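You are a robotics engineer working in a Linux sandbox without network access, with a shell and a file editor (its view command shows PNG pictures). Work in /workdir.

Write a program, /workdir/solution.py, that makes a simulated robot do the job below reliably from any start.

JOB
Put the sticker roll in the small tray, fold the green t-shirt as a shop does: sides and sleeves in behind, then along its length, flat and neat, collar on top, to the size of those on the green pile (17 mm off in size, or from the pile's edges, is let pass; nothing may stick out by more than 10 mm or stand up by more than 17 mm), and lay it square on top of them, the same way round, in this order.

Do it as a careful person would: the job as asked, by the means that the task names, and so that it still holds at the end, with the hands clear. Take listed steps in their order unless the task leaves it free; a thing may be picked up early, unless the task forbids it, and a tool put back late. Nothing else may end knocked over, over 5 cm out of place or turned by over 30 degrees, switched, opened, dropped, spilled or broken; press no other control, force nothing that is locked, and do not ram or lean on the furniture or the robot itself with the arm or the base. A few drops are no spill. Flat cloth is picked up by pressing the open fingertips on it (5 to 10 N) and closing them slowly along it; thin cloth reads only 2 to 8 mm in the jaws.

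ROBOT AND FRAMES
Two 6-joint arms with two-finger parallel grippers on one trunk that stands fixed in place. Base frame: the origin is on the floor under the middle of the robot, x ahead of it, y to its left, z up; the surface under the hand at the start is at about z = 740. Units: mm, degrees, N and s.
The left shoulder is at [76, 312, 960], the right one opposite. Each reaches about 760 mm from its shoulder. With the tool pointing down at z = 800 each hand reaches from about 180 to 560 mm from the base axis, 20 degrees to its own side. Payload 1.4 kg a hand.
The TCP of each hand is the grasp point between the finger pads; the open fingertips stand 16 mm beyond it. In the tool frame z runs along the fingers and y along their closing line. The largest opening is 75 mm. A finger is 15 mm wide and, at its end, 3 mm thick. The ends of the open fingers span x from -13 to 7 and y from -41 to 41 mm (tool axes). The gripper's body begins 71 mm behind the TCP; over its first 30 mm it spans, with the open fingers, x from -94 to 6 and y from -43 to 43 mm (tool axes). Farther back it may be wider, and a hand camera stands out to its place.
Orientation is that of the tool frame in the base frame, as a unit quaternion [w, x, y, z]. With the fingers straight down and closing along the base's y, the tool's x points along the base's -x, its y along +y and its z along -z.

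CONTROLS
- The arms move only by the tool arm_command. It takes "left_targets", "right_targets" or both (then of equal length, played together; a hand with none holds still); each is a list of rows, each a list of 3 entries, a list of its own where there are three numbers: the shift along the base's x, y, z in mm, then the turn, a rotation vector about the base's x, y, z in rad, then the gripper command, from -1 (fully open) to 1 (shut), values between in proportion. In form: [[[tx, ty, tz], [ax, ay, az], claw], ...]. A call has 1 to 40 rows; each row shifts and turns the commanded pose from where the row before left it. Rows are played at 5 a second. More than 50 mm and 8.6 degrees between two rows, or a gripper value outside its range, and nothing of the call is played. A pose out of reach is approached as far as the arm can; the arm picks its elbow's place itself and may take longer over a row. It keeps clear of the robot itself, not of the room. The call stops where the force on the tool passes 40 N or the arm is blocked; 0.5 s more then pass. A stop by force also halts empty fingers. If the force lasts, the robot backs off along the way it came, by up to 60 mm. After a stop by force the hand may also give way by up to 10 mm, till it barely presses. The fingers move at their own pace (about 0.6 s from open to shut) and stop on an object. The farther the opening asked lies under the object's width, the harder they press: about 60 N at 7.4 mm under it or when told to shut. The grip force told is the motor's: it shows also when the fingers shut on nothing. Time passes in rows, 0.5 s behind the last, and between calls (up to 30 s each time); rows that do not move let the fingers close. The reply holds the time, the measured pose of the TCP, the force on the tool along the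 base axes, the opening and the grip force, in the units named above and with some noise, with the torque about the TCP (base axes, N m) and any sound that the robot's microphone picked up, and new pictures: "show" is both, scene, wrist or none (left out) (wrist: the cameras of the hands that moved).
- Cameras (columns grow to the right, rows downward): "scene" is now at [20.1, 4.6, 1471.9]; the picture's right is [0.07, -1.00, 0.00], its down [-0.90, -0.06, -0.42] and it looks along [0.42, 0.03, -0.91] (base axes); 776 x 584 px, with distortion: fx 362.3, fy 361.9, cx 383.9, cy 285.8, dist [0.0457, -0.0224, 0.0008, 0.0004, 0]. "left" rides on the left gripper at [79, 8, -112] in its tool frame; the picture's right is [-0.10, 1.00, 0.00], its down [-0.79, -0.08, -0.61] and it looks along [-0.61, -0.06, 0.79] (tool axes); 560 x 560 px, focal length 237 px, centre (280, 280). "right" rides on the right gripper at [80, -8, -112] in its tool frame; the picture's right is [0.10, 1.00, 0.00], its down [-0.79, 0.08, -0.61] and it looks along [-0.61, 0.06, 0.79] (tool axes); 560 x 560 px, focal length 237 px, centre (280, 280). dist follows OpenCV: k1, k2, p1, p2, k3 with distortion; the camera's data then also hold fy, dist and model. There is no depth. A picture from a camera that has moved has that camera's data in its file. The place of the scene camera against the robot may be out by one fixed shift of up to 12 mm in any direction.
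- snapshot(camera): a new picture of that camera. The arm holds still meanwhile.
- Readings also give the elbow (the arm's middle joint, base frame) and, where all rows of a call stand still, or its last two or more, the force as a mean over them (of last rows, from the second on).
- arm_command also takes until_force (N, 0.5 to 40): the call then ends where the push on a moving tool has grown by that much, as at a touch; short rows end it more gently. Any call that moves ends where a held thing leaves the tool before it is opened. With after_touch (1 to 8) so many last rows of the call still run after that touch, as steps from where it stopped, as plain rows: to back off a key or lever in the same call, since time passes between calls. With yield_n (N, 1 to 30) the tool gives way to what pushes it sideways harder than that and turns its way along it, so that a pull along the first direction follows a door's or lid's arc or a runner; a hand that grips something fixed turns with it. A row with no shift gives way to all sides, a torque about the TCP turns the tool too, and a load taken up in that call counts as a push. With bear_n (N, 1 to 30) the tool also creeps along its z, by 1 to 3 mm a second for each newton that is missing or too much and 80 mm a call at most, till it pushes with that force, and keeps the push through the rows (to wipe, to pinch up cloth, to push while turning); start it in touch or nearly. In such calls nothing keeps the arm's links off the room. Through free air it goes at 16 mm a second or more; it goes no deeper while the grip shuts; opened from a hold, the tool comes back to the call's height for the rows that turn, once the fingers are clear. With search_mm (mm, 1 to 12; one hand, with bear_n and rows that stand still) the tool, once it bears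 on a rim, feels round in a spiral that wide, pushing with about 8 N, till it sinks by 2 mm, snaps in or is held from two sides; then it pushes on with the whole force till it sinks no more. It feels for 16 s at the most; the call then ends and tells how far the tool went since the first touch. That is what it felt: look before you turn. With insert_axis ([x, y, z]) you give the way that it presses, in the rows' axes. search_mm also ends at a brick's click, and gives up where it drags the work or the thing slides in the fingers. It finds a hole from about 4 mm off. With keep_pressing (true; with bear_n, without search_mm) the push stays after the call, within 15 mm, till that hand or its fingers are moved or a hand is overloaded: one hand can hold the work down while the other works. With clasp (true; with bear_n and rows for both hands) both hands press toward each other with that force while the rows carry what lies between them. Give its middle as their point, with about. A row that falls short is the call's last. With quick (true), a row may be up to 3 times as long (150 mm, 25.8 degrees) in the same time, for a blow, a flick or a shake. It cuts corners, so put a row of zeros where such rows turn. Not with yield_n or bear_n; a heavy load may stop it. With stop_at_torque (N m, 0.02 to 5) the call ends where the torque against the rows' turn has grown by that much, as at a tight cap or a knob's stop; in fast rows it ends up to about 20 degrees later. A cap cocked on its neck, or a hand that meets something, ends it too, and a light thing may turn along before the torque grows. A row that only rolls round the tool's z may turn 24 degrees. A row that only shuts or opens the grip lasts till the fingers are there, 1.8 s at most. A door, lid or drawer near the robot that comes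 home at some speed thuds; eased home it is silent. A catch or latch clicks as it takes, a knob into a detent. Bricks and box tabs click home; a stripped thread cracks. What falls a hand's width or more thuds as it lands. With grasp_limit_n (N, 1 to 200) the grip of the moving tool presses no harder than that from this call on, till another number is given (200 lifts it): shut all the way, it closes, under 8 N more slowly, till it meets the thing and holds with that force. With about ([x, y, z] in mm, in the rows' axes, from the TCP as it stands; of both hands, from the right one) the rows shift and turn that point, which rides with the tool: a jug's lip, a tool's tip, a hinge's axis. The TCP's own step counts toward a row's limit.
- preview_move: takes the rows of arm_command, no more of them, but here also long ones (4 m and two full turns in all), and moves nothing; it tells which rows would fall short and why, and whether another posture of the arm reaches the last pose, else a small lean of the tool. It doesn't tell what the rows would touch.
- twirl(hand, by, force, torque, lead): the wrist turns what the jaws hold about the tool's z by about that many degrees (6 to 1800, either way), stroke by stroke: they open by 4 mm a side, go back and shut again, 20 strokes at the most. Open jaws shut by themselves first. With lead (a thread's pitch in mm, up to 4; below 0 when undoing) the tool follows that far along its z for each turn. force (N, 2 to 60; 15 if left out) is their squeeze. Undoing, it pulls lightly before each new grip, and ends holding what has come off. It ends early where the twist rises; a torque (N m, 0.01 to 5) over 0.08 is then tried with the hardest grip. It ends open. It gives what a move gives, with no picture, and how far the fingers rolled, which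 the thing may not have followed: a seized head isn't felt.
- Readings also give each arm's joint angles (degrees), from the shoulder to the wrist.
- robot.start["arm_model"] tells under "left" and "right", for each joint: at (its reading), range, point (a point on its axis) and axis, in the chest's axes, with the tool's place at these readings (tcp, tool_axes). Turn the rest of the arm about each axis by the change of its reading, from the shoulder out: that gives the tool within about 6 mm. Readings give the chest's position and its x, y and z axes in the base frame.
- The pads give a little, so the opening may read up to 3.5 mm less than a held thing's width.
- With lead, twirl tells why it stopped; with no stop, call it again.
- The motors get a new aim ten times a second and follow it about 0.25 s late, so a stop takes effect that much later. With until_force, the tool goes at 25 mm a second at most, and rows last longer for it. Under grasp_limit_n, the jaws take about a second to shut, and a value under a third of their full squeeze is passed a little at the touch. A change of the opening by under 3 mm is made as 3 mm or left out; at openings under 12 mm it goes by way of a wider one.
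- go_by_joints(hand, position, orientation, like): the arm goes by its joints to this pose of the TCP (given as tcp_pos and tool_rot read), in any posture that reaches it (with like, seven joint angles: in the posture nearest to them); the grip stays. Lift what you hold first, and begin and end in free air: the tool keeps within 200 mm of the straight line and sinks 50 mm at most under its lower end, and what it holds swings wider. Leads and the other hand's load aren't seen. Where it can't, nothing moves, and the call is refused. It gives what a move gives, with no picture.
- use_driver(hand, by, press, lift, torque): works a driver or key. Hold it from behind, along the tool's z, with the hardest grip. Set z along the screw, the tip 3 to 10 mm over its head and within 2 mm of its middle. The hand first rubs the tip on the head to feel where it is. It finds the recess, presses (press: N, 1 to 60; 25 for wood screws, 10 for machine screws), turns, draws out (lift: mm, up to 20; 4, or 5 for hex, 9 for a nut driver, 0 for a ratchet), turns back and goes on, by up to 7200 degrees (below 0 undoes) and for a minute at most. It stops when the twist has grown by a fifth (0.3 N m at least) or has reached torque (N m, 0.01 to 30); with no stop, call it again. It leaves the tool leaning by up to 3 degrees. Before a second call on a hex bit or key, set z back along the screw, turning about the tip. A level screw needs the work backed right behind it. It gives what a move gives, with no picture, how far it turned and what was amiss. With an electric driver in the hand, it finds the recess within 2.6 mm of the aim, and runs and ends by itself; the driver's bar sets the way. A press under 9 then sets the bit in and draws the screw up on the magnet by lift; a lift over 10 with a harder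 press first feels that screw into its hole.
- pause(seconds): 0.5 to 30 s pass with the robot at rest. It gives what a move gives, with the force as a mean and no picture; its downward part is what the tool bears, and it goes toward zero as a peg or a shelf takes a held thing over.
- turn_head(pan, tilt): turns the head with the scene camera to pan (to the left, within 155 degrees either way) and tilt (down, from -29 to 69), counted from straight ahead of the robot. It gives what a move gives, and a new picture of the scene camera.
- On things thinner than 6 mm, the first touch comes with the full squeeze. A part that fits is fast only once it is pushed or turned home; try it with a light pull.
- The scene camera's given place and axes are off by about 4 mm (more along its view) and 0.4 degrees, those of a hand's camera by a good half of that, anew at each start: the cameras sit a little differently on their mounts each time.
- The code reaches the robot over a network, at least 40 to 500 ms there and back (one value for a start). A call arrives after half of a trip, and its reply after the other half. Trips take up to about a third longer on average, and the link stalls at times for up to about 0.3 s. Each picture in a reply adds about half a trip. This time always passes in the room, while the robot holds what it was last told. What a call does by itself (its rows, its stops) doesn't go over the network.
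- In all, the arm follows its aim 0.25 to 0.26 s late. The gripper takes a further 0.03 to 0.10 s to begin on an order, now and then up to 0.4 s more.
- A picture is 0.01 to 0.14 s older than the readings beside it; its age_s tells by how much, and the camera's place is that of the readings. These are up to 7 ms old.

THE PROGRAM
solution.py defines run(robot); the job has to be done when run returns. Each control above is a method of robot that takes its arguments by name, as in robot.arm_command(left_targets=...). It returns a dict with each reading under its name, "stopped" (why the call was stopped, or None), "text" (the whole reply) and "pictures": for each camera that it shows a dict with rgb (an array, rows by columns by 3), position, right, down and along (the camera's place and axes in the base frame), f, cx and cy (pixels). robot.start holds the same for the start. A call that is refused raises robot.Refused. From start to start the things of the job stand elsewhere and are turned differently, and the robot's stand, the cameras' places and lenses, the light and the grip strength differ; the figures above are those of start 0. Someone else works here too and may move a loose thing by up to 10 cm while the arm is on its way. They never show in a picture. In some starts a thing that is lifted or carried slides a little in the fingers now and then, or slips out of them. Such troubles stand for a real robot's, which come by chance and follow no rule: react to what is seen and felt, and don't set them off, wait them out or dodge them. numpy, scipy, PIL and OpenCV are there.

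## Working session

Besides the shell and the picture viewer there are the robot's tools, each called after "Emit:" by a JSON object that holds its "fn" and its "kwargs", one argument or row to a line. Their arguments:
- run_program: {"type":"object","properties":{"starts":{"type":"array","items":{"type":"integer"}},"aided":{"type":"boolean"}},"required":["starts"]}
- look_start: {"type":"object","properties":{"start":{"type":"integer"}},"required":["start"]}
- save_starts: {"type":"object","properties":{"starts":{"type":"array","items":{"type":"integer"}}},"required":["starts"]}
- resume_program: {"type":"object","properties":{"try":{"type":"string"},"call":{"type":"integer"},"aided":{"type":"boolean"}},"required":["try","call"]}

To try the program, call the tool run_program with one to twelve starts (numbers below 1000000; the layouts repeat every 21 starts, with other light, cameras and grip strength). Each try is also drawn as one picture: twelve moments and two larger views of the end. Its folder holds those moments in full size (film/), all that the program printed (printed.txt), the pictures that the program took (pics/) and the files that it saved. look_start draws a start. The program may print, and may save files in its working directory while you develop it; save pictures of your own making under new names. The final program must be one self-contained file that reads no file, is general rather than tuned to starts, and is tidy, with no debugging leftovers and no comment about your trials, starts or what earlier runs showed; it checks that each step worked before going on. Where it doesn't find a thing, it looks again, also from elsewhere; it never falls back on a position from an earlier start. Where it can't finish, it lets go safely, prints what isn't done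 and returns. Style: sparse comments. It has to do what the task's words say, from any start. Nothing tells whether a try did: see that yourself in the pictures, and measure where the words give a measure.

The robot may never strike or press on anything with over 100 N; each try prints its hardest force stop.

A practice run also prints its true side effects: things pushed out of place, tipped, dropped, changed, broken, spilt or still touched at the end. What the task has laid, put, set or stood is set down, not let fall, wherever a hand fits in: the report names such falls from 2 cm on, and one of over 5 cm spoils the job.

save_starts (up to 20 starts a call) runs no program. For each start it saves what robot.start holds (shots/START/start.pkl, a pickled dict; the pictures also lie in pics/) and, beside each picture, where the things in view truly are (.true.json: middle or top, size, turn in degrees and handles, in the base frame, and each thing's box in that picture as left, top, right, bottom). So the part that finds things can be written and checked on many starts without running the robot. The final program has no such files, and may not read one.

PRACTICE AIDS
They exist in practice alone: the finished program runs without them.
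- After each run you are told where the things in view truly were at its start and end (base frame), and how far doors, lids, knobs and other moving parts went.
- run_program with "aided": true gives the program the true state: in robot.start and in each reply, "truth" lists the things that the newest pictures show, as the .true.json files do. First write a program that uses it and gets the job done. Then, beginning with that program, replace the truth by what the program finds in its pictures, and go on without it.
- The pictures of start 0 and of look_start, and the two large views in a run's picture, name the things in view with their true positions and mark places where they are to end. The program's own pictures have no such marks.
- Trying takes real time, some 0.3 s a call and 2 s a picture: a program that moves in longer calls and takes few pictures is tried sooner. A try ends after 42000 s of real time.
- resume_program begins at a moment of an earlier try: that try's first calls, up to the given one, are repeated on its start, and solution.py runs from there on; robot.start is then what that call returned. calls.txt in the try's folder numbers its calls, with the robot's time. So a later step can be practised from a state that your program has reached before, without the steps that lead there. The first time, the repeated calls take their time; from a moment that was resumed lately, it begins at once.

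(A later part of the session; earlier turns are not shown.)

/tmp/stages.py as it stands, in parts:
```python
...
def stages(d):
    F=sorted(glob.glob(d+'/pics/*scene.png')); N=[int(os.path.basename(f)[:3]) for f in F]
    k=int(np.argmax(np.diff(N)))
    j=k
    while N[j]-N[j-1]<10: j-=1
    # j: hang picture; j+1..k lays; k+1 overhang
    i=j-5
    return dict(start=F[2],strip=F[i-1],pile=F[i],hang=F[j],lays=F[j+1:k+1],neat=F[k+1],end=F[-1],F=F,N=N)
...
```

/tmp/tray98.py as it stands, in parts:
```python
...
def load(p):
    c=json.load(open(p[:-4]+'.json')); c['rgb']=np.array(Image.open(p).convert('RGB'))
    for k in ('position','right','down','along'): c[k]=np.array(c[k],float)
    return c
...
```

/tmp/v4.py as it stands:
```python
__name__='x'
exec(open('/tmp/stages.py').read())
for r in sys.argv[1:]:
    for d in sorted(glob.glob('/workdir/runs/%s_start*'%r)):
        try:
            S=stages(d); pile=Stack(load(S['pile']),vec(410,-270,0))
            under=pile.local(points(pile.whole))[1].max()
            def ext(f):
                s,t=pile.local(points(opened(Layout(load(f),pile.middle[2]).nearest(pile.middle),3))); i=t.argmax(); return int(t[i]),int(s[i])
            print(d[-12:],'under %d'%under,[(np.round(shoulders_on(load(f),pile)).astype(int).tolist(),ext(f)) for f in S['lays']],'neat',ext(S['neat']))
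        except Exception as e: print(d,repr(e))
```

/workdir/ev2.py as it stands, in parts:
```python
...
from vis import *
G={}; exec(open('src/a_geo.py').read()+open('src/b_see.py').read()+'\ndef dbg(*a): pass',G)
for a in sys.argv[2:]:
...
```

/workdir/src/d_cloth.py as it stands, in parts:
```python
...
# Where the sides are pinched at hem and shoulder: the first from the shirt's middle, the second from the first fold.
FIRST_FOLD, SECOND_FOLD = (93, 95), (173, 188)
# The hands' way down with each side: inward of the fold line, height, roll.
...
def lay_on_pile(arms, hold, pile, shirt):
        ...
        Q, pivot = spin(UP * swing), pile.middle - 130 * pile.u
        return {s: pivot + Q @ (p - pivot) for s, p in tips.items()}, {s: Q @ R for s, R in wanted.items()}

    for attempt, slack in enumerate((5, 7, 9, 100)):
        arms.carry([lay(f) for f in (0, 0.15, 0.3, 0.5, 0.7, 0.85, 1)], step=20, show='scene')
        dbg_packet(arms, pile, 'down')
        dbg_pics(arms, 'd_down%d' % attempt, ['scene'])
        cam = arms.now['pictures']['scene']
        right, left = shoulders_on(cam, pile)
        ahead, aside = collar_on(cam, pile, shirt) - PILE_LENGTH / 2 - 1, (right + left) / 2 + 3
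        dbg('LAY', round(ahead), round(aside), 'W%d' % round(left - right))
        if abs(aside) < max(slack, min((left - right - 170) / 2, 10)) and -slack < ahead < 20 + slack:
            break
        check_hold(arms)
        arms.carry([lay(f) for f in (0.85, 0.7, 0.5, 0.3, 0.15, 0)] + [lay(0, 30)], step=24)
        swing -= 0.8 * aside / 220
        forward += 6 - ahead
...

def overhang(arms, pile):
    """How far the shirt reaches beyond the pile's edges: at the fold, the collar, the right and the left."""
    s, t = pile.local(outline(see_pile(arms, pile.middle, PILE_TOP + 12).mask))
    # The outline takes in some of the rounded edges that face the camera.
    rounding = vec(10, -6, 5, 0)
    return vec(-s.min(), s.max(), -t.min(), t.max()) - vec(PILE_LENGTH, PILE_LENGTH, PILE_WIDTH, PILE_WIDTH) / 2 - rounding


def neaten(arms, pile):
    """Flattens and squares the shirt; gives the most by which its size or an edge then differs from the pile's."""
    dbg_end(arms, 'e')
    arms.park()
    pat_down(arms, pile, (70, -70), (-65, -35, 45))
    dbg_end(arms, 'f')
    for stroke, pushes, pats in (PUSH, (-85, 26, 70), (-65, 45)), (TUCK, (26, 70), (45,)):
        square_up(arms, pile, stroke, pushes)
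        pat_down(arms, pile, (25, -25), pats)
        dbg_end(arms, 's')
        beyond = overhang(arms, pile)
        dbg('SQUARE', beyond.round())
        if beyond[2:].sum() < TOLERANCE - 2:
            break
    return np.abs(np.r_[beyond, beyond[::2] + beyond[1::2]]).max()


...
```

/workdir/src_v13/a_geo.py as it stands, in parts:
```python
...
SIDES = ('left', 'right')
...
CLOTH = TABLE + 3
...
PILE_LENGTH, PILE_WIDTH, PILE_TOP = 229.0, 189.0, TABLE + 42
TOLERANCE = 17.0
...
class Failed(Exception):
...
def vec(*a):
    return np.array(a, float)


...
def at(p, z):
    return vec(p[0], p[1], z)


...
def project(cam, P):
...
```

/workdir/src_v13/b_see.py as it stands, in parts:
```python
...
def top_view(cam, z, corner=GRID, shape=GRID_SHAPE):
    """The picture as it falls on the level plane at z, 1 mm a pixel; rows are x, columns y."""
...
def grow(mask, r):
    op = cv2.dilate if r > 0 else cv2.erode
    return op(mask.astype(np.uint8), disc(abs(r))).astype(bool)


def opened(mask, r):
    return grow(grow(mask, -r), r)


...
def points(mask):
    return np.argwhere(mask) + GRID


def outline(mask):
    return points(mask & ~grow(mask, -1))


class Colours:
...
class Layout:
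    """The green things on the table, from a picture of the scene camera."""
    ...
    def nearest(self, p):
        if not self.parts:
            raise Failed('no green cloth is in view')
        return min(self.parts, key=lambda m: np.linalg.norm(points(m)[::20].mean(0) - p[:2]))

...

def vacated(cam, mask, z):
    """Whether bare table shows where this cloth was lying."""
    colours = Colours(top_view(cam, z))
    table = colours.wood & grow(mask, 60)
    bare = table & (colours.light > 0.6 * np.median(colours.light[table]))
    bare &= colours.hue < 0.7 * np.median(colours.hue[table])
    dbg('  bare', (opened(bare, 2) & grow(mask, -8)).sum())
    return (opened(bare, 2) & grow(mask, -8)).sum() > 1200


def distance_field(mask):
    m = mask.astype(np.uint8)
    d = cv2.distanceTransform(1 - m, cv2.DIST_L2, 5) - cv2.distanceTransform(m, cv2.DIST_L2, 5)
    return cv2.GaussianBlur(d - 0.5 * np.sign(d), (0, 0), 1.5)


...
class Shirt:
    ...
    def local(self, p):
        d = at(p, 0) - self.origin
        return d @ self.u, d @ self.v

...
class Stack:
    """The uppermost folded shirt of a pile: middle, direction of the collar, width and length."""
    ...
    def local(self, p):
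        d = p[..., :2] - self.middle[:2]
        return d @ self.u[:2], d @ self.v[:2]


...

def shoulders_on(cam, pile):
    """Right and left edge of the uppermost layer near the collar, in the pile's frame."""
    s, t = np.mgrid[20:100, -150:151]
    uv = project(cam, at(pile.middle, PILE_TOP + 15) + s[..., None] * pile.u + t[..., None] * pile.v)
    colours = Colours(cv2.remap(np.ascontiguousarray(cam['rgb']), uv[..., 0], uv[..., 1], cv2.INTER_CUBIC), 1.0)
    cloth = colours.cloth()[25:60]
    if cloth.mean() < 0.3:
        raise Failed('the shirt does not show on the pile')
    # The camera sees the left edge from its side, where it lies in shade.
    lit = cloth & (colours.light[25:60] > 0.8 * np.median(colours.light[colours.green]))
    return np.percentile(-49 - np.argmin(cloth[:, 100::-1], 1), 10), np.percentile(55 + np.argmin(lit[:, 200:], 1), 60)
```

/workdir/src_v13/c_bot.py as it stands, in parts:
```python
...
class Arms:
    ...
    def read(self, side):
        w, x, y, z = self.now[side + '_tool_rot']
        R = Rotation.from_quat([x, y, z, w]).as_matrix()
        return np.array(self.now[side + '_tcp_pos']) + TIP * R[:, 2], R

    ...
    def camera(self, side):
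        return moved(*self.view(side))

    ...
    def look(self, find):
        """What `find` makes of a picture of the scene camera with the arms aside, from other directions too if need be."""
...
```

```bash
cd /workdir; python3 - <<'E'
import re
p='src/b_see.py'; s=open(p).read()
old=s[s.index("def vacated"):s.index("def distance_field")]
new='''def vacated(cam, mask, z):
    """Whether bare table shows where this cloth was lying."""
    colours = Colours(top_view(cam, z))
    # In warm light the grey arms look brown too, but far less red than the table.
    table = colours.wood & (colours.hue < 0.62 * np.percentile(colours.hue[colours.wood], 25))
    bare = table & (colours.light > 0.55 * np.median(colours.light[table]))
    return (opened(bare, 2) & grow(mask, -8)).sum() > 1200


'''
s=s.replace(old,new)
old=s[s.index("def shoulders_on"):]
new='''def hem_on(cam, pile):
    """How far to the left of the pile's middle the lower layer reaches, if it shows beyond the pile; else 0."""
    def reach(mask):
        s, t = pile.local(points(opened(mask, 3)))
        return t.max(where=s > 0, initial=0)

    seen = reach(Layout(cam, pile.middle[2]).nearest(pile.middle))
    return seen if seen > reach(pile.whole) + 5 else 0


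def sides_on(cam, pile):
    """Right and left edge of the laid shirt near the collar, in the pile's frame."""
    s, t = np.mgrid[20:100, -150:151]
    uv = project(cam, at(pile.middle, PILE_TOP + 15) + s[..., None] * pile.u + t[..., None] * pile.v)
    colours = Colours(cv2.remap(np.ascontiguousarray(cam['rgb']), uv[..., 0], uv[..., 1], cv2.INTER_CUBIC), 1.0)
    cloth = colours.cloth()[25:60]
    if cloth.mean() < 0.3:
        raise Failed('the shirt does not show on the pile')
    # The camera sees the left edge from its side, where it lies in shade.
    lit = cloth & (colours.light[25:60] > 0.8 * np.median(colours.light[colours.green]))
    right, left = np.percentile(-49 - np.argmin(cloth[:, 100::-1], 1), 10), np.percentile(55 + np.argmin(lit[:, 200:], 1), 60)
    return right, max(left, hem_on(cam, pile))
'''
s=s.replace(old,new); open(p,'w').write(s)
p='src/d_cloth.py'; s=open(p).read()
s=s.replace("shoulders_on(cam, pile)","sides_on(cam, pile)")
s=s.replace("FIRST_FOLD, SECOND_FOLD = (93, 95), (173, 188)","FIRST_FOLD, SECOND_FOLD = (94, 99), (175, 196)")
old=s[s.index("def overhang"):s.index("def neaten")]
new='''def overhang(cam, pile):
    """How far the shirt reaches beyond the pile's edges: at the fold, the collar, the right and the left."""
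    s, t = pile.local(outline(Stack(cam, pile.middle, PILE_TOP + 12).mask))
    reach = vec(-s.min(), s.max(), -t.min(), max(t.max(), hem_on(cam, pile)))
    # The outline takes in some of the rounded edges that face the camera.
    rounding = vec(10, -6, 5, 0)
    return reach - vec(PILE_LENGTH, PILE_LENGTH, PILE_WIDTH, PILE_WIDTH) / 2 - rounding


'''
s=s.replace(old,new)
s=s.replace("beyond = overhang(arms, pile)","beyond = arms.look(lambda cam: overhang(cam, pile))")
s=s.replace("if beyond[2:].sum() < TOLERANCE - 2:","if beyond[2:].sum() < TOLERANCE - 2 and beyond[2:].max() < TOLERANCE - 4:")
open(p,'w').write(s)
E
grep -n "def keep_off" -A8 src/c_roll.py
sed -i 's/shoulders_on/sides_on/' /tmp/stages.py /tmp/wstat.py /tmp/v4.py
cat > /tmp/v5.py <<'E'
__name__='x'
exec(open('/tmp/stages.py').read())
def count(cam,mask,z):
    colours = Colours(top_view(cam, z))
    table = colours.wood & (colours.hue < 0.62 * np.percentile(colours.hue[colours.wood], 25))
    bare = opened(table & (colours.light > 0.55 * np.median(colours.light[table])),2)
    t=colours.wood&grow(mask,60); old=opened(t&(colours.light>0.6*np.median(colours.light[t]))&(colours.hue<0.7*np.median(colours.hue[t])),2)
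    m=grow(mask,-8)
    sh=[np.roll(m,d,(0,1)) for d in ((30,0),(-30,0),(0,30),(0,-30))]
    return int((bare&m).sum()),int((old&m).sum()),sum((bare&k).sum()>1200 for k in sh),sum((old&k).sum()>1200 for k in sh)
tot=np.zeros(4); n=0
for r in sys.argv[1:]:
    for d in sorted(glob.glob('/workdir/runs/%s_start*'%r)):
        try:
            S=stages(d); F=S['F']; out=[]
            both=[i for i,f in enumerate(F) if i and all(os.path.exists(f.replace('scene',s)) for s in SIDES)]
            for i,z in ((both[0],CLOTH),(both[2],CLOTH)):
                m=Layout(load(F[i-1]),z).nearest(vec(450,50)); out.append(count(load(F[i+1]),m,z))
            m=Layout(load(S['strip']),CLOTH+5).nearest(vec(450,50)); out.append(count(load(F[both[-1]]),m,CLOTH+5))
            pile=Stack(load(S['pile']),vec(410,-270,0))
            for f in (F[both[-3]],S['hang']): out.append(count(load(f),pile.mask,778))
            for i,f in enumerate(F):
                if i>both[3] and os.path.exists(f.replace('scene','right')) and i not in both:
                    z=778 if i<both[-1] else 794
                    out.append(count(load(f),Stack(load(F[i-1]),pile.middle-(0,80,0),z).mask,z))
            print(d[-12:],'new',[o[0] for o in out],'old',[o[1] for o in out],'hits',np.sum(out,0)[2:],'over',overhang(load(S['neat']),pile).round(),flush=True)
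        except Exception as e: print(d,repr(e))
E
python3 /tmp/v5.py 045 046 2>/dev/null > /tmp/o1.txt & python3 /tmp/v5.py 054 055 2>/dev/null; wait; cat /tmp/o1.txt
```

```text
144:def keep_off(arms, pile, tray=None):
145-    arms.blocks['pile'] = at(pile.middle, pile.middle[2] + 4), pile.u, PILE_LENGTH, PILE_WIDTH
146-    if tray is not None:
147-        arms.blocks['tray'] = tray + ROLL_HEIGHT * UP, way(0), TRAY_SIDE, TRAY_SIDE
148-
149-
150-def stow_roll(arms):
151-    """Puts the roll in the tray; where no hand reaches both, one stands it on plain cloth for the other."""
152-    for _ in range(8):
054_start127 new [0, 0, 0, 0, 0, 0, 0] old [0, 0, 0, 0, 0, 0, 0] hits [18 18] over [ 1. -3. -8.  0.]
054_start128 new [0, 0, 0, 0, 0, 0, 0] old [0, 0, 0, 0, 0, 0, 0] hits [18 18] over [ -5. -11.  -9.  11.]
054_start129 new [0, 0, 0, 0, 0] old [0, 0, 0, 0, 0] hits [15 15] over [-7. -4. -1.  2.]
054_start130 new [0, 0, 0, 0, 0] old [0, 0, 0, 0, 0] hits [15 15] over [-4.  3.  1. -7.]
054_start131 new [0, 0, 0, 0, 0, 0, 0] old [0, 0, 0, 0, 0, 0, 0] hits [20 19] over [-6.  1. -4.  9.]
054_start132 new [0, 0, 0, 0, 0, 0, 0] old [0, 0, 0, 0, 0, 0, 0] hits [20 19] over [ 2. -2. -3.  7.]
054_start133 new [0, 0, 0, 0, 0] old [0, 0, 0, 0, 0] hits [15 15] over [-7. -2. -6. -3.]
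054_start134 new [0, 0, 0, 0, 0, 0, 0] old [0, 0, 0, 0, 0, 0, 0] hits [17 17] over [-5.  4.  5. -5.]
054_start135 new [0, 0, 0, 0, 0, 0, 0] old [0, 0, 0, 0, 0, 0, 0] hits [23 22] over [  1.  -5. -14.   8.]
054_start136 new [0, 0, 0, 0, 0, 0, 0] old [0, 0, 0, 0, 0, 0, 0] hits [20 21] over [ 1. -3. -1.  3.]
054_start137 new [0, 0, 0, 0, 0, 0, 0] old [0, 0, 0, 0, 0, 0, 0] hits [19 18] over [-10.  -2.  -6.   6.]
054_start138 new [0, 0, 0, 0, 0, 0, 0] old [0, 0, 0, 0, 0, 0, 0] hits [19 19] over [-9. -9. -4.  5.]
055_start139 new [0, 0, 0, 0, 0, 0, 0] old [0, 0, 0, 0, 0, 0, 0] hits [19 19] over [ 3.  3. -4. 15.]
055_start140 new [0, 0, 0, 0, 0, 0, 0] old [0, 0, 0, 0, 0, 0, 0] hits [20 19] over [-1. -8. -4.  1.]
055_start141 new [0, 0, 0, 0, 0, 0, 0] old [0, 0, 0, 0, 0, 0, 0] hits [20 19] over [ 1. -0. -4.  0.]
055_start142 new [0, 0, 0, 0, 0, 0, 0] old [0, 0, 0, 0, 0, 0, 0] hits [20 20] over [ -3.   6. -10.  -9.]
055_start143 new [0, 0, 0, 0, 0, 0, 0] old [0, 0, 0, 0, 0, 0, 0] hits [21 21] over [-1. -4. -6. -4.]
055_start144 new [0, 0, 0, 0, 0, 0, 0] old [0, 0, 0, 0, 0, 0, 0] hits [20 22] over [-1.  3. -5.  7.]
055_start145 new [0, 0, 0, 0, 0, 0, 0, 0, 0, 0] old [0, 0, 0, 0, 0, 0, 3028, 2429, 2758, 2669] hits [24 34] over [10.  4. -8. 17.]
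055_start146 new [0, 0, 0, 0, 0, 0, 0] old [0, 0, 0, 0, 0, 0, 0] hits [21 20] over [ 1. -8. -9.  5.]
055_start147 new [0, 0, 0, 0, 0, 0, 0] old [0, 0, 0, 0, 0, 0, 0] hits [20 20] over [ 3. -0. -8.  5.]
055_start148 new [0, 0, 0, 0, 0, 0, 0] old [0, 0, 0, 0, 0, 0, 0] hits [21 20] over [ 1. -5. -4. -4.]
055_start149 new [0, 0, 0, 0, 0, 0, 0] old [0, 0, 0, 0, 0, 0, 0] hits [20 20] over [ -2.  -4. -14.   4.]
055_start150 new [0, 0, 0, 0, 0] old [0, 0, 0, 0, 0] hits [15 15] over [ 3. -3. 10.  3.]
045_start100 new [0, 0, 0, 0, 0, 0, 0] old [0, 0, 0, 0, 0, 0, 0] hits [20 21] over [-5.  4. -8. -5.]
045_start101 new [0, 0, 0, 0, 0, 0, 0] old [0, 0, 0, 0, 0, 0, 0] hits [21 21] over [ -4.  -1. -11.   2.]
045_start102 new [0, 0, 0, 0, 0, 0, 0] old [0, 0, 0, 0, 0, 0, 0] hits [20 20] over [-2.  2.  3. -5.]
045_start103 new [0, 0, 0, 0, 0, 0, 0] old [0, 0, 0, 0, 0, 0, 0] hits [17 18] over [-3. -7. -8. 12.]
045_start104 new [0, 0, 0, 0, 0, 0, 0] old [0, 0, 0, 0, 0, 0, 0] hits [20 19] over [ -1.  -1.   6. -13.]
045_start105 new [0, 0, 0, 0, 0, 0, 0] old [0, 0, 0, 0, 0, 0, 0] hits [20 20] over [-11.  -3.  -8.  -5.]
045_start114 new [0, 0, 0, 0, 0, 0, 0] old [0, 0, 0, 0, 0, 0, 0] hits [22 20] over [ 6. -0.  1. -3.]
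/045_start95 new [0, 0, 0, 0, 0, 0, 0] old [0, 0, 0, 0, 0, 0, 0] hits [19 18] over [ 2. -9. -2.  7.]
/045_start96 new [0, 0, 0, 0, 0, 0, 0] old [0, 0, 0, 0, 0, 0, 0] hits [20 19] over [-13.  -1.   7.  14.]
/045_start97 new [0, 0, 0, 0, 0, 0, 0] old [0, 0, 0, 0, 0, 0, 0] hits [19 19] over [ 1. -1.  5. -0.]
/045_start98 new [0, 0, 0, 0, 0, 0, 0] old [0, 0, 0, 0, 0, 0, 0] hits [19 18] over [ -2. -11.  -1.   3.]
/045_start99 new [0, 0, 0, 0, 0, 0, 0] old [0, 0, 0, 0, 0, 0, 0] hits [20 19] over [ 2. -4. -4. -5.]
046_start106 new [0, 0, 0, 0, 0, 0, 0] old [0, 0, 0, 0, 0, 0, 0] hits [20 18] over [-4. -4. -7.  3.]
046_start107 new [0, 0, 0, 0, 0, 0, 0] old [0, 0, 0, 0, 0, 0, 0] hits [20 20] over [ 3. -3.  2. -6.]
/workdir/runs/046_start108 IndexError('list index out of range')
/workdir/runs/046_start109 IndexError('list index out of range')
046_start110 new [0, 0, 0, 0, 0, 0, 0] old [0, 0, 0, 0, 0, 0, 0] hits [19 20] over [ -1.  -7. -13.  -2.]
046_start111 new [0, 0, 0, 0, 0, 0, 0] old [0, 0, 0, 0, 0, 0, 0] hits [21 20] over [-2. -4. -3.  6.]
046_start112 new [0, 0, 0, 0, 0] old [0, 0, 0, 0, 0] hits [15 15] over [-6. -4. -8.  5.]
046_start113 new [0, 0, 0, 0, 0, 0, 0] old [0, 0, 0, 0, 0, 0, 0] hits [20 20] over [ 2.  6. -5.  0.]
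046_start115 new [0, 0, 0, 0, 0, 0, 0] old [0, 0, 0, 0, 0, 0, 0] hits [17 18] over [  2.  -1.   6. -11.]
046_start117 new [0, 0, 0, 0, 0, 0, 0] old [0, 0, 0, 0, 0, 0, 0] hits [20 19] over [-1. -5. -9. -2.]
046_start119 new [0, 0, 0, 0, 0, 0, 0] old [0, 0, 0, 0, 0, 0, 0] hits [21 20] over [  3.  -6. -15.   2.]
046_start126 new [0, 0, 0, 0, 0, 0, 0] old [0, 0, 0, 0, 0, 0, 0] hits [23 22] over [ 4. -6.  1. -9.]
```

```bash
cd /workdir; python3 final.py; cp solution.py /tmp/solution_v14.py; rm -rf src_v14; cp -r src src_v14; cat src/c_roll.py; python3 - <<'E'
import glob,cv2,numpy as np,os
F=[f for f in sorted(glob.glob('/workdir/runs/055_start146/pics/*.png')) if 4<=int(os.path.basename(f)[:3])<=34]
ims=[]
for f in F:
    i=cv2.imread(f)
    if 'scene' in f: i=i[130:410,170:450]
    i=cv2.resize(i,(380,380)); cv2.putText(i,os.path.basename(f)[:-4],(5,20),0,0.6,(255,255,255),2); ims.append(i)
while len(ims)%5: ims.append(0*ims[0])
cv2.imwrite('/tmp/a.png',np.vstack([np.hstack(ims[i:i+5]) for i in range(0,len(ims),5)]))
E
```

```text
1409 lines, longest 130


# ---------------------------------------------------------------- the roll

ROLL_RADIUS, ROLL_HEIGHT = 26.5, 28.0
TRAY_SIDE, TRAY_RIM, TRAY_FLOOR = 110.0, TABLE + 22, TABLE + 4


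def window(near, reach):
    return (GRID, GRID_SHAPE) if near is None else (near[:2] - reach, (2 * reach, 2 * reach))


def yellowness(rgb):
    r, g, b = cv2.split(rgb.astype(np.float32))
    return np.maximum(np.minimum(r, 1.4 * g - 0.4 * r) - b, 0)


def find_roll(cam, near=None):
    """Place of the roll, whose top is a yellow ring round a dark hole; None if it does not show."""
    corner, shape = window(near, 170)
    foot = TABLE if near is None else near[2]
    rgb = top_view(cam, foot + ROLL_HEIGHT, corner, shape)
    yellow, g = yellowness(rgb), rgb[..., 1]
    radius = np.hypot(*np.mgrid[-38:39, -38:39])
    bands = [np.float32((radius >= inner) & (radius < outer)) for inner, outer in ((0, 8), (15, 23), (31, 38))]
    hole, ring, around = (cv2.filter2D(np.dstack([yellow, g]), -1, band / band.sum()) for band in bands)
    score = (np.maximum(ring - np.maximum(hole, around), 0) / (ring + 50)).mean(2) * np.minimum(ring[..., 0] / 40, 1)
    best = np.unravel_index(score.argmax(), shape)
    dbg('  roll score %.2f' % score[best])
    if score[best] < (0.18 if near is None else 0.15):
        return None
    dark = np.argwhere(yellow + g < (ring[best] + hole[best]).mean())
    return at(corner + dark[np.linalg.norm(dark - best, axis=1) < 18].mean(0), foot)


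def range_roll(cam, place):
    """The roll's foot, its distance from the camera told by the size of the rim of its top."""
    eye, top = cam['position'], place + ROLL_HEIGHT * UP
    radii = np.arange(17, 36, 0.25)
    for _ in range(2):
        spokes = np.array([way(heading(top - eye) + a) for a in range(-100, 101, 4)])
        uv = project(cam, top + radii[:, None] * spokes[:, None])
        yellow = yellowness(cv2.remap(np.ascontiguousarray(cam['rgb']), uv[..., 0], uv[..., 1], cv2.INTER_LINEAR))
        rim = radii[ndi.gaussian_filter1d(yellow, 3, order=1).argmin(1), None] * spokes[:, :2]
        fit = least_squares(lambda x: np.linalg.norm(rim - x[:2], axis=1) - x[2], (0, 0, ROLL_RADIUS), loss='cauchy', f_scale=0.5)
        if np.median(np.abs(fit.fun)) > 1 or abs(fit.x[2] - ROLL_RADIUS) > 6:
            return place
        top = eye + (top + at(fit.x, 0) - eye) * ROLL_RADIUS / fit.x[2]
    return top - ROLL_HEIGHT * UP


def find_tray(cam, near=None):
    """Middle of the tray's floor; None if the whole tray does not show."""
    corner, shape = window(near, 210)
    colours = Colours(top_view(cam, (TABLE + TRAY_RIM) / 2, corner, shape), 1.5)
    for part in map(hull, blobs(opened(colours.blue, 2), 3500)):
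        middle, size, _ = cv2.minAreaRect(np.argwhere(part).astype(np.float32))
        on_table = colours.wood[grow(part, 16) & ~grow(part, 7)].mean()
        dbg('  tray', np.round(size), part.sum(), round(on_table, 2))
        if min(size) > TRAY_SIDE - 10 and max(size) < TRAY_SIDE + 55 and on_table > (0.6 if near is None else 0.3):
            return at(corner + middle, TRAY_FLOOR)
    return None


def take_roll(arms, side, place, lean, cloth):
    """Picks the roll up, steering by the hand's camera; gives the fingertips' place from its foot, in tool axes."""
    def over(height, **options):
        R = tool(heading(SHOULDER[side] - place), lean)
        arms.move({side: (place + height * UP + R @ vec(3, 0, 9), R)}, level=True, rest=1, **options)

    arms.travel({side: (place + 130 * UP, tool(heading(SHOULDER[side] - place), lean))}, opening=75, rest=1, show='wrist')
    arms.locate(side, lambda *view: fit_outline(*view, distance_field(cloth), CLOTH, False))
    for look in range(5):
        dbg_pics(arms, 'r_look%d' % look, [side])
        cam = arms.camera(side)
        seen = find_roll(cam, place)
        if seen is None:
            raise Failed('the hand does not see the roll')
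        seen = range_roll(cam, seen)
        off, place = np.linalg.norm(seen - place), seen
        dbg('ROLL', side, place.round(), round(off))
        if look and off < 12:
            break
        over(70, show='wrist')
    else:
        raise Failed('the roll does not stay in its place')
    over(52)
    over(20, step=14, show='wrist')
    dbg_pics(arms, 'r_at', [side])
    arms.fingers([side], [0], grasp_limit_n=20)
    dbg_roll(arms, 'grip')
    if not 42 < arms.width(side) < 58:
        raise Failed('the fingers missed the roll')
    tip, R = arms.pose(side)
    # Slowly and with pauses, so that cloth under the roll does not come along.
    for _ in range(3):
        arms.nudge({side: 14 * UP}, [0] * 3)
    return (tip - at(place, TABLE)) @ R


def bring_roll(arms, side, held, route, lean):
    """Carries the roll level over the places of the route."""
    tip, R = arms.pose(side)
    places, stations = [tip - R @ held], []
    for goal in route:
        places += list(np.linspace(places[-1], goal, int(np.linalg.norm(goal - places[-1]) / 60) + 2)[1:])
    for p in places:
        R = tool(heading(SHOULDER[side] - p), lean)
        stations.append(({side: at(p, max(TRAY_RIM, arms.ground(p, 95)) + 18) + R @ held}, {side: R}))
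    arms.carry(stations, step=32, level=True, rest=1)
    dbg_roll(arms, 'brought')
    if arms.width(side) < 35:
        raise Failed('the roll slipped out of the fingers')


def set_roll(arms, side, held, goal):
    R = arms.pose(side)[1]
    arms.move({side: (goal - 3 * UP + R @ held, R)}, step=11, level=True, rest=1, show='wrist')
    dbg_pics(arms, 'r_set', [side])
    dbg_roll(arms, 'set')


class Scene:
    """All the things of the job before the folding."""

    def __init__(self, cam):
        layout = Layout(cam)
        if len(layout.parts) < 2:
            raise Failed('the shirt and the pile do not both show')
        self.cloth = layout.parts[0]
        hue = layout.colours.hue
        self.plain = self.cloth & (hue > 0.6 * np.median(hue[self.cloth]))
        self.pile = Stack(cam, points(layout.parts[1]).mean(0))
        self.roll, self.tray = find_roll(cam), find_tray(cam)
        dbg('SCENE', self.roll, self.tray, self.pile.middle)
        if self.roll is None or self.tray is None:
            raise Failed('the roll and the tray do not both show')


def in_tray(roll, tray):
    return roll is not None and tray is not None and np.linalg.norm((roll - tray)[:2]) < 36


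def keep_off(arms, pile, tray=None):
    arms.blocks['pile'] = at(pile.middle, pile.middle[2] + 4), pile.u, PILE_LENGTH, PILE_WIDTH
    if tray is not None:
        arms.blocks['tray'] = tray + ROLL_HEIGHT * UP, way(0), TRAY_SIDE, TRAY_SIDE


def stow_roll(arms):
    """Puts the roll in the tray; where no hand reaches both, one stands it on plain cloth for the other."""
    for _ in range(8):
        scene = arms.look(Scene)
        keep_off(arms, scene.pile, scene.tray)
        if in_tray(scene.roll, scene.tray):
            return scene
        reach = {s: np.linalg.norm((np.array([scene.roll, scene.tray]) - SHOULDER[s])[:, :2], axis=1) for s in SIDES}
        side = min(SIDES, key=lambda s: reach[s].max())
        direct = reach[side].max() < 720 and (reach[side][0] < 620 or reach[side][0] == min(r[0] for r in reach.values()))
        past_pile, detour = at(scene.pile.middle + 174 * scene.pile.u + 154 * scene.pile.v, TABLE), []
        if direct:
            goal = scene.tray
            if np.linalg.norm(past_pile - goal) < np.linalg.norm(scene.roll - goal) - 60:
                detour = [past_pile]
        else:
            side = min(SIDES, key=lambda s: reach[s][0])
            goal = at(min(points(grow(scene.plain, -50))[::7], key=lambda p: np.hypot(p[0] - 430, p[1] - 50)), CLOTH)
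        farthest = max(reach[side][0], np.linalg.norm((goal - SHOULDER[side])[:2]))
        lean = float(np.interp(farthest, (460, 600, 720), (0, 28, 50)))
        try:
            held = take_roll(arms, side, scene.roll, lean, scene.cloth)
            bring_roll(arms, side, held, detour + [goal], lean)
            if direct:
                dbg_pics(arms, 'r_tray', [side])
                seen = find_tray(arms.camera(side), goal)
                dbg('TRAY', goal.round(), seen if seen is None else seen.round())
                if seen is not None and np.linalg.norm(seen - goal) > 6:
                    goal = seen if np.linalg.norm(seen - goal) > 25 else goal + 0.8 * (seen - goal)
                    bring_roll(arms, side, held, [goal], lean)
            set_roll(arms, side, held, goal)
        except Failed as e:
            print(f'Trying again: {e}.')
        arms.fingers([side], [70], grasp_limit_n=200)
        tip, R = arms.pose(side)
        arms.move({side: (tip + 70 * UP, R)}, step=25)
    raise Failed('the roll could not be brought into the tray')
```

View /tmp/a.png

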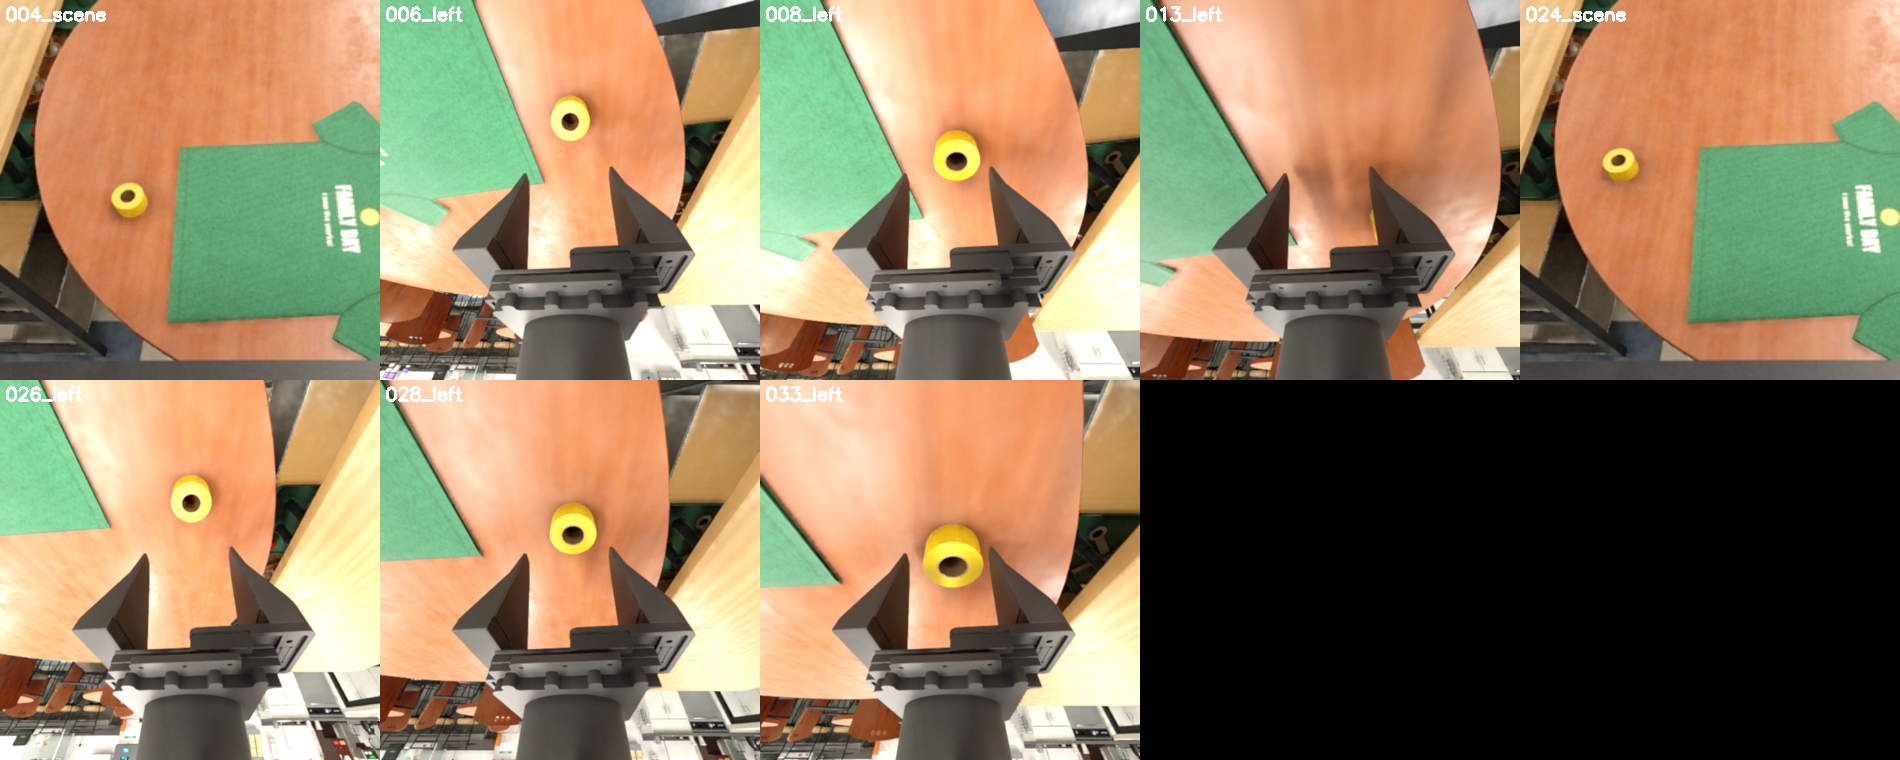

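Emit:
{"fn": "run_program", "kwargs": {
  "starts": [151,152,153,154,155,156,157,158,159,160,161,162]
}}

```text
start 151: the program ran to its end; ended at 299 s after 242 calls; force stops 0; side effects: none; picture: runs/056_start151/film.png
truly, at the start (base frame, mm): sticker roll middle [425.0, 365.0, 754.0], turned 29.0 degrees; prize dish top [601.0, -327.0, 744.0], turned 173.0 degrees; green t-shirt middle [439.0, 47.0, 742.0], its own corners (two of the hem, then the upper outer ends) [[610.0, 276.0, 742.0], [277.0, 282.0, 742.0], [185.0, -63.0, 743.0], [690.0, -72.0, 743.0]], the middle of its top edge [436.0, -156.0, 742.0], 100% lying open; folded green t-shirt middle [386.0, -316.0, 771.0], turned -77.0 degrees; folded green t-shirt middle [384.0, -309.0, 750.0], turned -80.0 degrees; small tray middle [601.0, -327.0, 751.0], turned 173.0 degrees
truly, at the end (base frame, mm): sticker roll middle [602.0, -332.0, 758.0], turned -62.0 degrees; prize dish top [601.0, -327.0, 744.0], turned 173.0 degrees; green t-shirt middle [366.0, -315.0, 793.0], its own corners (two of the hem, then the upper outer ends) [[445.0, -264.0, 789.0], [452.0, -341.0, 788.0], [418.0, -241.0, 796.0], [415.0, -351.0, 796.0]], the middle of its top edge [474.0, -285.0, 783.0], 26% lying open; folded green t-shirt middle [379.0, -312.0, 771.0], turned -78.0 degrees; folded green t-shirt middle [380.0, -306.0, 750.0], turned -81.0 degrees
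Done.

start 152: the program ran to its end; ended at 403 s after 299 calls; force stops 0; side effects: none; picture: runs/056_start152/film.png
truly, at the start (base frame, mm): sticker roll middle [315.0, 269.0, 754.0], turned -128.0 degrees; prize dish top [649.0, -321.0, 744.0], turned -179.0 degrees; green t-shirt middle [435.0, 8.0, 742.0], its own corners (two of the hem, then the upper outer ends) [[566.0, 261.0, 742.0], [237.0, 214.0, 742.0], [201.0, -141.0, 743.0], [701.0, -70.0, 743.0]], the middle of its top edge [463.0, -193.0, 742.0], 100% lying open; folded green t-shirt middle [443.0, -347.0, 771.0], turned -85.0 degrees; folded green t-shirt middle [441.0, -345.0, 750.0], turned -88.0 degrees
truly, at the end (base frame, mm): sticker roll middle [653.0, -321.0, 758.0], turned 156.0 degrees; prize dish top [649.0, -321.0, 744.0], turned -179.0 degrees; green t-shirt middle [412.0, -346.0, 793.0], its own corners (two of the hem, then the upper outer ends) [[492.0, -302.0, 790.0], [506.0, -393.0, 788.0], [480.0, -323.0, 789.0], [477.0, -352.0, 792.0]], the middle of its top edge [523.0, -333.0, 783.0], 29% lying open; folded green t-shirt middle [420.0, -348.0, 771.0], turned -85.0 degrees; folded green t-shirt middle [424.0, -345.0, 750.0], turned -87.0 degrees
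Not done in full: the shirt lies on the pile, but seems 31 mm off its size or edges.

start 153: the program ran to its end; ended at 328 s after 266 calls; force stops 0; side effects: none; picture: runs/056_start153/film.png
truly, at the start (base frame, mm): sticker roll middle [437.0, 368.0, 754.0], turned -34.0 degrees; prize dish top [658.0, -340.0, 744.0], turned -178.0 degrees; green t-shirt middle [444.0, 15.0, 742.0], its own corners (two of the hem, then the upper outer ends) [[584.0, 264.0, 742.0], [253.0, 228.0, 742.0], [206.0, -126.0, 743.0], [707.0, -71.0, 743.0]], the middle of its top edge [466.0, -186.0, 742.0], 100% lying open; folded green t-shirt middle [451.0, -349.0, 771.0], turned -84.0 degrees; folded green t-shirt middle [451.0, -344.0, 750.0], turned -86.0 degrees
truly, at the end (base frame, mm): sticker roll middle [660.0, -337.0, 758.0], turned -128.0 degrees; prize dish top [658.0, -340.0, 744.0], turned -178.0 degrees; green t-shirt middle [435.0, -342.0, 792.0], its own corners (two of the hem, then the upper outer ends) [[518.0, -311.0, 787.0], [516.0, -364.0, 794.0], [492.0, -290.0, 797.0], [497.0, -380.0, 798.0]], the middle of its top edge [542.0, -332.0, 783.0], 27% lying open; folded green t-shirt middle [444.0, -339.0, 771.0], turned -83.0 degrees; folded green t-shirt middle [449.0, -338.0, 750.0], turned -84.0 degrees
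Done.

start 154: the program ran to its end; ended at 366 s after 246 calls; force stops 0; side effects: none; picture: runs/056_start154/film.png
truly, at the start (base frame, mm): sticker roll middle [441.0, 458.0, 754.0], turned 69.0 degrees; prize dish top [636.0, -193.0, 744.0], turned -175.0 degrees; green t-shirt middle [416.0, 119.0, 742.0], its own corners (two of the hem, then the upper outer ends) [[547.0, 372.0, 742.0], [217.0, 324.0, 742.0], [183.0, -31.0, 743.0], [682.0, 42.0, 743.0]], the middle of its top edge [445.0, -82.0, 742.0], 100% lying open; folded green t-shirt middle [423.0, -240.0, 771.0], turned -70.0 degrees; folded green t-shirt middle [421.0, -232.0, 750.0], turned -72.0 degrees
truly, at the end (base frame, mm): sticker roll middle [642.0, -194.0, 758.0], turned -35.0 degrees; prize dish top [636.0, -193.0, 744.0], turned -175.0 degrees; green t-shirt middle [407.0, -239.0, 792.0], its own corners (two of the hem, then the upper outer ends) [[497.0, -183.0, 787.0], [512.0, -237.0, 790.0], [424.0, -162.0, 793.0], [467.0, -262.0, 795.0]], the middle of its top edge [507.0, -208.0, 786.0], 27% lying open; folded green t-shirt middle [418.0, -238.0, 771.0], turned -70.0 degrees; folded green t-shirt middle [418.0, -227.0, 750.0], turned -74.0 degrees
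Done.

start 155: the program ran to its end; ended at 392 s after 270 calls; force stops 0; side effects: none; picture: runs/056_start155/film.png
truly, at the start (base frame, mm): sticker roll middle [394.0, 364.0, 754.0], turned -121.0 degrees; prize dish top [657.0, -303.0, 744.0], turned -180.0 degrees; green t-shirt middle [455.0, 59.0, 742.0], its own corners (two of the hem, then the upper outer ends) [[603.0, 303.0, 742.0], [271.0, 277.0, 742.0], [212.0, -75.0, 743.0], [715.0, -36.0, 743.0]], the middle of its top edge [470.0, -143.0, 742.0], 100% lying open; folded green t-shirt middle [450.0, -291.0, 771.0], turned -91.0 degrees; folded green t-shirt middle [448.0, -290.0, 750.0], turned -94.0 degrees
truly, at the end (base frame, mm): sticker roll middle [667.0, -301.0, 758.0], turned 145.0 degrees; prize dish top [657.0, -303.0, 744.0], turned -180.0 degrees; green t-shirt middle [430.0, -294.0, 792.0], its own corners (two of the hem, then the upper outer ends) [[527.0, -284.0, 786.0], [496.0, -330.0, 793.0], [498.0, -253.0, 796.0], [469.0, -346.0, 795.0]], the middle of its top edge [546.0, -288.0, 783.0], 29% lying open; folded green t-shirt middle [446.0, -293.0, 771.0], turned -94.0 degrees; folded green t-shirt middle [446.0, -291.0, 750.0], turned -95.0 degrees
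Done.

start 156: the program ran to its end; ended at 360 s after 279 calls; force stops 0; side effects: none; picture: runs/056_start156/film.png
truly, at the start (base frame, mm): sticker roll middle [525.0, 240.0, 754.0], turned -62.0 degrees; green t-shirt middle [422.0, -74.0, 742.0], its own corners (two of the hem, then the upper outer ends) [[554.0, 179.0, 742.0], [224.0, 132.0, 742.0], [188.0, -223.0, 743.0], [688.0, -152.0, 743.0]], the middle of its top edge [450.0, -275.0, 742.0], 100% lying open; folded green t-shirt middle [437.0, -443.0, 771.0], turned -81.0 degrees; folded green t-shirt middle [437.0, -437.0, 750.0], turned -84.0 degrees
truly, at the end (base frame, mm): sticker roll middle [651.0, -423.0, 758.0], turned -140.0 degrees; prize dish top [646.0, -423.0, 744.0], turned -176.0 degrees; green t-shirt middle [421.0, -437.0, 792.0], its own corners (two of the hem, then the upper outer ends) [[516.0, -388.0, 785.0], [501.0, -457.0, 789.0], [479.0, -388.0, 791.0], [483.0, -466.0, 803.0]], the middle of its top edge [522.0, -412.0, 783.0], 28% lying open; folded green t-shirt middle [428.0, -436.0, 771.0], turned -82.0 degrees; folded green t-shirt middle [431.0, -435.0, 750.0], turned -85.0 degrees
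Stopped: the print on the pile does not show. Not done: leaving the pile in its place, the last check.

start 157: the program ran to its end; ended at 383 s after 253 calls; force stops 0; side effects: none; picture: runs/056_start157/film.png
truly, at the start (base frame, mm): sticker roll middle [374.0, 333.0, 754.0], turned -78.0 degrees; prize dish top [632.0, -282.0, 744.0], turned -170.0 degrees; green t-shirt middle [417.0, 49.0, 742.0], its own corners (two of the hem, then the upper outer ends) [[546.0, 304.0, 742.0], [217.0, 252.0, 742.0], [186.0, -104.0, 743.0], [685.0, -25.0, 743.0]], the middle of its top edge [449.0, -151.0, 742.0], 100% lying open; folded green t-shirt middle [428.0, -297.0, 771.0], turned -84.0 degrees; folded green t-shirt middle [426.0, -295.0, 750.0], turned -87.0 degrees; small tray middle [632.0, -282.0, 751.0], turned -170.0 degrees
truly, at the end (base frame, mm): sticker roll middle [638.0, -281.0, 758.0], turned -158.0 degrees; prize dish top [632.0, -282.0, 744.0], turned -170.0 degrees; green t-shirt middle [415.0, -284.0, 792.0], its own corners (two of the hem, then the upper outer ends) [[509.0, -230.0, 784.0], [496.0, -324.0, 788.0], [484.0, -237.0, 792.0], [480.0, -312.0, 795.0]], the middle of its top edge [526.0, -278.0, 783.0], 27% lying open; folded green t-shirt middle [421.0, -281.0, 771.0], turned -81.0 degrees; folded green t-shirt middle [421.0, -275.0, 750.0], turned -85.0 degrees
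Done.

start 158: the program ran to its end; ended at 373 s after 264 calls; force stops 0; side effects: none; picture: runs/056_start158/film.png
truly, at the start (base frame, mm): sticker roll middle [457.0, 261.0, 754.0], turned -150.0 degrees; prize dish top [637.0, -403.0, 744.0], turned 180.0 degrees; green t-shirt middle [438.0, -67.0, 742.0], its own corners (two of the hem, then the upper outer ends) [[587.0, 177.0, 742.0], [255.0, 152.0, 742.0], [195.0, -200.0, 743.0], [698.0, -162.0, 743.0]], the middle of its top edge [453.0, -269.0, 742.0], 100% lying open; folded green t-shirt middle [423.0, -410.0, 771.0], turned -95.0 degrees; folded green t-shirt middle [421.0, -412.0, 750.0], turned -98.0 degrees; small tray middle [637.0, -403.0, 751.0], turned 180.0 degrees
truly, at the end (base frame, mm): sticker roll middle [638.0, -404.0, 758.0], turned 127.0 degrees; prize dish top [637.0, -403.0, 744.0], turned 180.0 degrees; green t-shirt middle [408.0, -403.0, 791.0], its own corners (two of the hem, then the upper outer ends) [[492.0, -374.0, 786.0], [482.0, -445.0, 798.0], [484.0, -399.0, 788.0], [473.0, -430.0, 793.0]], the middle of its top edge [516.0, -424.0, 783.0], 30% lying open; folded green t-shirt middle [420.0, -404.0, 771.0], turned -96.0 degrees; folded green t-shirt middle [422.0, -407.0, 750.0], turned -96.0 degrees
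Done.

start 159: the program ran to its end; ended at 359 s after 262 calls; force stops 0; side effects: none; picture: runs/056_start159/film.png
truly, at the start (base frame, mm): sticker roll middle [368.0, 304.0, 754.0], turned 178.0 degrees; prize dish top [658.0, -322.0, 744.0], turned -177.0 degrees; green t-shirt middle [437.0, 29.0, 742.0], its own corners (two of the hem, then the upper outer ends) [[572.0, 281.0, 742.0], [242.0, 238.0, 742.0], [202.0, -117.0, 743.0], [702.0, -52.0, 743.0]], the middle of its top edge [463.0, -172.0, 742.0], 100% lying open; folded green t-shirt middle [448.0, -333.0, 771.0], turned -85.0 degrees; folded green t-shirt middle [446.0, -330.0, 750.0], turned -87.0 degrees; small tray middle [658.0, -322.0, 751.0], turned -177.0 degrees
truly, at the end (base frame, mm): sticker roll middle [670.0, -322.0, 758.0], turned 98.0 degrees; prize dish top [658.0, -322.0, 744.0], turned -177.0 degrees; green t-shirt middle [427.0, -341.0, 792.0], its own corners (two of the hem, then the upper outer ends) [[543.0, -321.0, 788.0], [513.0, -378.0, 794.0], [467.0, -279.0, 793.0], [468.0, -388.0, 796.0]], the middle of its top edge [530.0, -339.0, 792.0], 26% lying open; folded green t-shirt middle [439.0, -337.0, 771.0], turned -88.0 degrees; folded green t-shirt middle [438.0, -335.0, 750.0], turned -91.0 degrees
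Done.

start 160: the program ran to its end; ended at 333 s after 272 calls; force stops 0; side effects: none; picture: runs/056_start160/film.png
truly, at the start (base frame, mm): sticker roll middle [349.0, 299.0, 754.0], turned -109.0 degrees; prize dish top [639.0, -322.0, 744.0], turned -177.0 degrees; green t-shirt middle [421.0, 31.0, 742.0], its own corners (two of the hem, then the upper outer ends) [[559.0, 281.0, 742.0], [228.0, 241.0, 742.0], [184.0, -113.0, 743.0], [686.0, -53.0, 743.0]], the middle of its top edge [446.0, -171.0, 742.0], 100% lying open; folded green t-shirt middle [437.0, -323.0, 771.0], turned -86.0 degrees; folded green t-shirt middle [435.0, -319.0, 750.0], turned -89.0 degrees; small tray middle [639.0, -322.0, 751.0], turned -177.0 degrees
truly, at the end (base frame, mm): sticker roll middle [643.0, -323.0, 758.0], turned 177.0 degrees; prize dish top [639.0, -322.0, 744.0], turned -177.0 degrees; green t-shirt middle [418.0, -317.0, 791.0], its own corners (two of the hem, then the upper outer ends) [[511.0, -282.0, 785.0], [497.0, -347.0, 792.0], [487.0, -298.0, 791.0], [499.0, -329.0, 791.0]], the middle of its top edge [531.0, -319.0, 783.0], 30% lying open; folded green t-shirt middle [430.0, -318.0, 771.0], turned -87.0 degrees; folded green t-shirt middle [432.0, -318.0, 750.0], turned -88.0 degrees
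Done.

start 161: the program ran to its end; ended at 348 s after 268 calls; force stops 0; side effects: none; picture: runs/056_start161/film.png
truly, at the start (base frame, mm): sticker roll middle [501.0, 201.0, 754.0], turned -74.0 degrees; prize dish top [650.0, -519.0, 744.0], turned 174.0 degrees; green t-shirt middle [487.0, -137.0, 742.0], its own corners (two of the hem, then the upper outer ends) [[661.0, 90.0, 742.0], [328.0, 100.0, 742.0], [232.0, -244.0, 743.0], [736.0, -259.0, 743.0]], the middle of its top edge [481.0, -339.0, 742.0], 100% lying open; folded green t-shirt middle [446.0, -491.0, 771.0], turned -96.0 degrees; folded green t-shirt middle [445.0, -489.0, 750.0], turned -99.0 degrees; small tray middle [650.0, -519.0, 751.0], turned 174.0 degrees
truly, at the end (base frame, mm): sticker roll middle [674.0, -528.0, 758.0], turned -163.0 degrees; prize dish top [650.0, -519.0, 744.0], turned 174.0 degrees; green t-shirt middle [427.0, -480.0, 793.0], its own corners (two of the hem, then the upper outer ends) [[517.0, -459.0, 791.0], [510.0, -527.0, 787.0], [490.0, -426.0, 800.0], [489.0, -510.0, 800.0]], the middle of its top edge [528.0, -495.0, 783.0], 28% lying open; folded green t-shirt middle [436.0, -486.0, 771.0], turned -95.0 degrees; folded green t-shirt middle [438.0, -485.0, 750.0], turned -96.0 degrees
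Done.

start 162: the program ran to its end; ended at 402 s after 270 calls; force stops 0; side effects: none; picture: runs/056_start162/film.png
truly, at the start (base frame, mm): sticker roll middle [477.0, 339.0, 754.0], turned 177.0 degrees; prize dish top [601.0, -375.0, 744.0], turned 168.0 degrees; green t-shirt middle [447.0, 44.0, 742.0], its own corners (two of the hem, then the upper outer ends) [[618.0, 272.0, 742.0], [285.0, 279.0, 742.0], [192.0, -66.0, 743.0], [697.0, -76.0, 743.0]], the middle of its top edge [443.0, -159.0, 742.0], 100% lying open; folded green t-shirt middle [394.0, -313.0, 771.0], turned -96.0 degrees; folded green t-shirt middle [392.0, -311.0, 750.0], turned -98.0 degrees
truly, at the end (base frame, mm): sticker roll middle [603.0, -373.0, 758.0], turned 87.0 degrees; prize dish top [601.0, -375.0, 744.0], turned 168.0 degrees; green t-shirt middle [380.0, -309.0, 792.0], its own corners (two of the hem, then the upper outer ends) [[475.0, -259.0, 786.0], [455.0, -343.0, 790.0], [454.0, -261.0, 793.0], [440.0, -356.0, 797.0]], the middle of its top edge [496.0, -312.0, 783.0], 29% lying open; folded green t-shirt middle [395.0, -308.0, 771.0], turned -95.0 degrees; folded green t-shirt middle [398.0, -308.0, 750.0], turned -95.0 degrees; small tray middle [601.0, -375.0, 751.0], turned 168.0 degrees
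Done.
```

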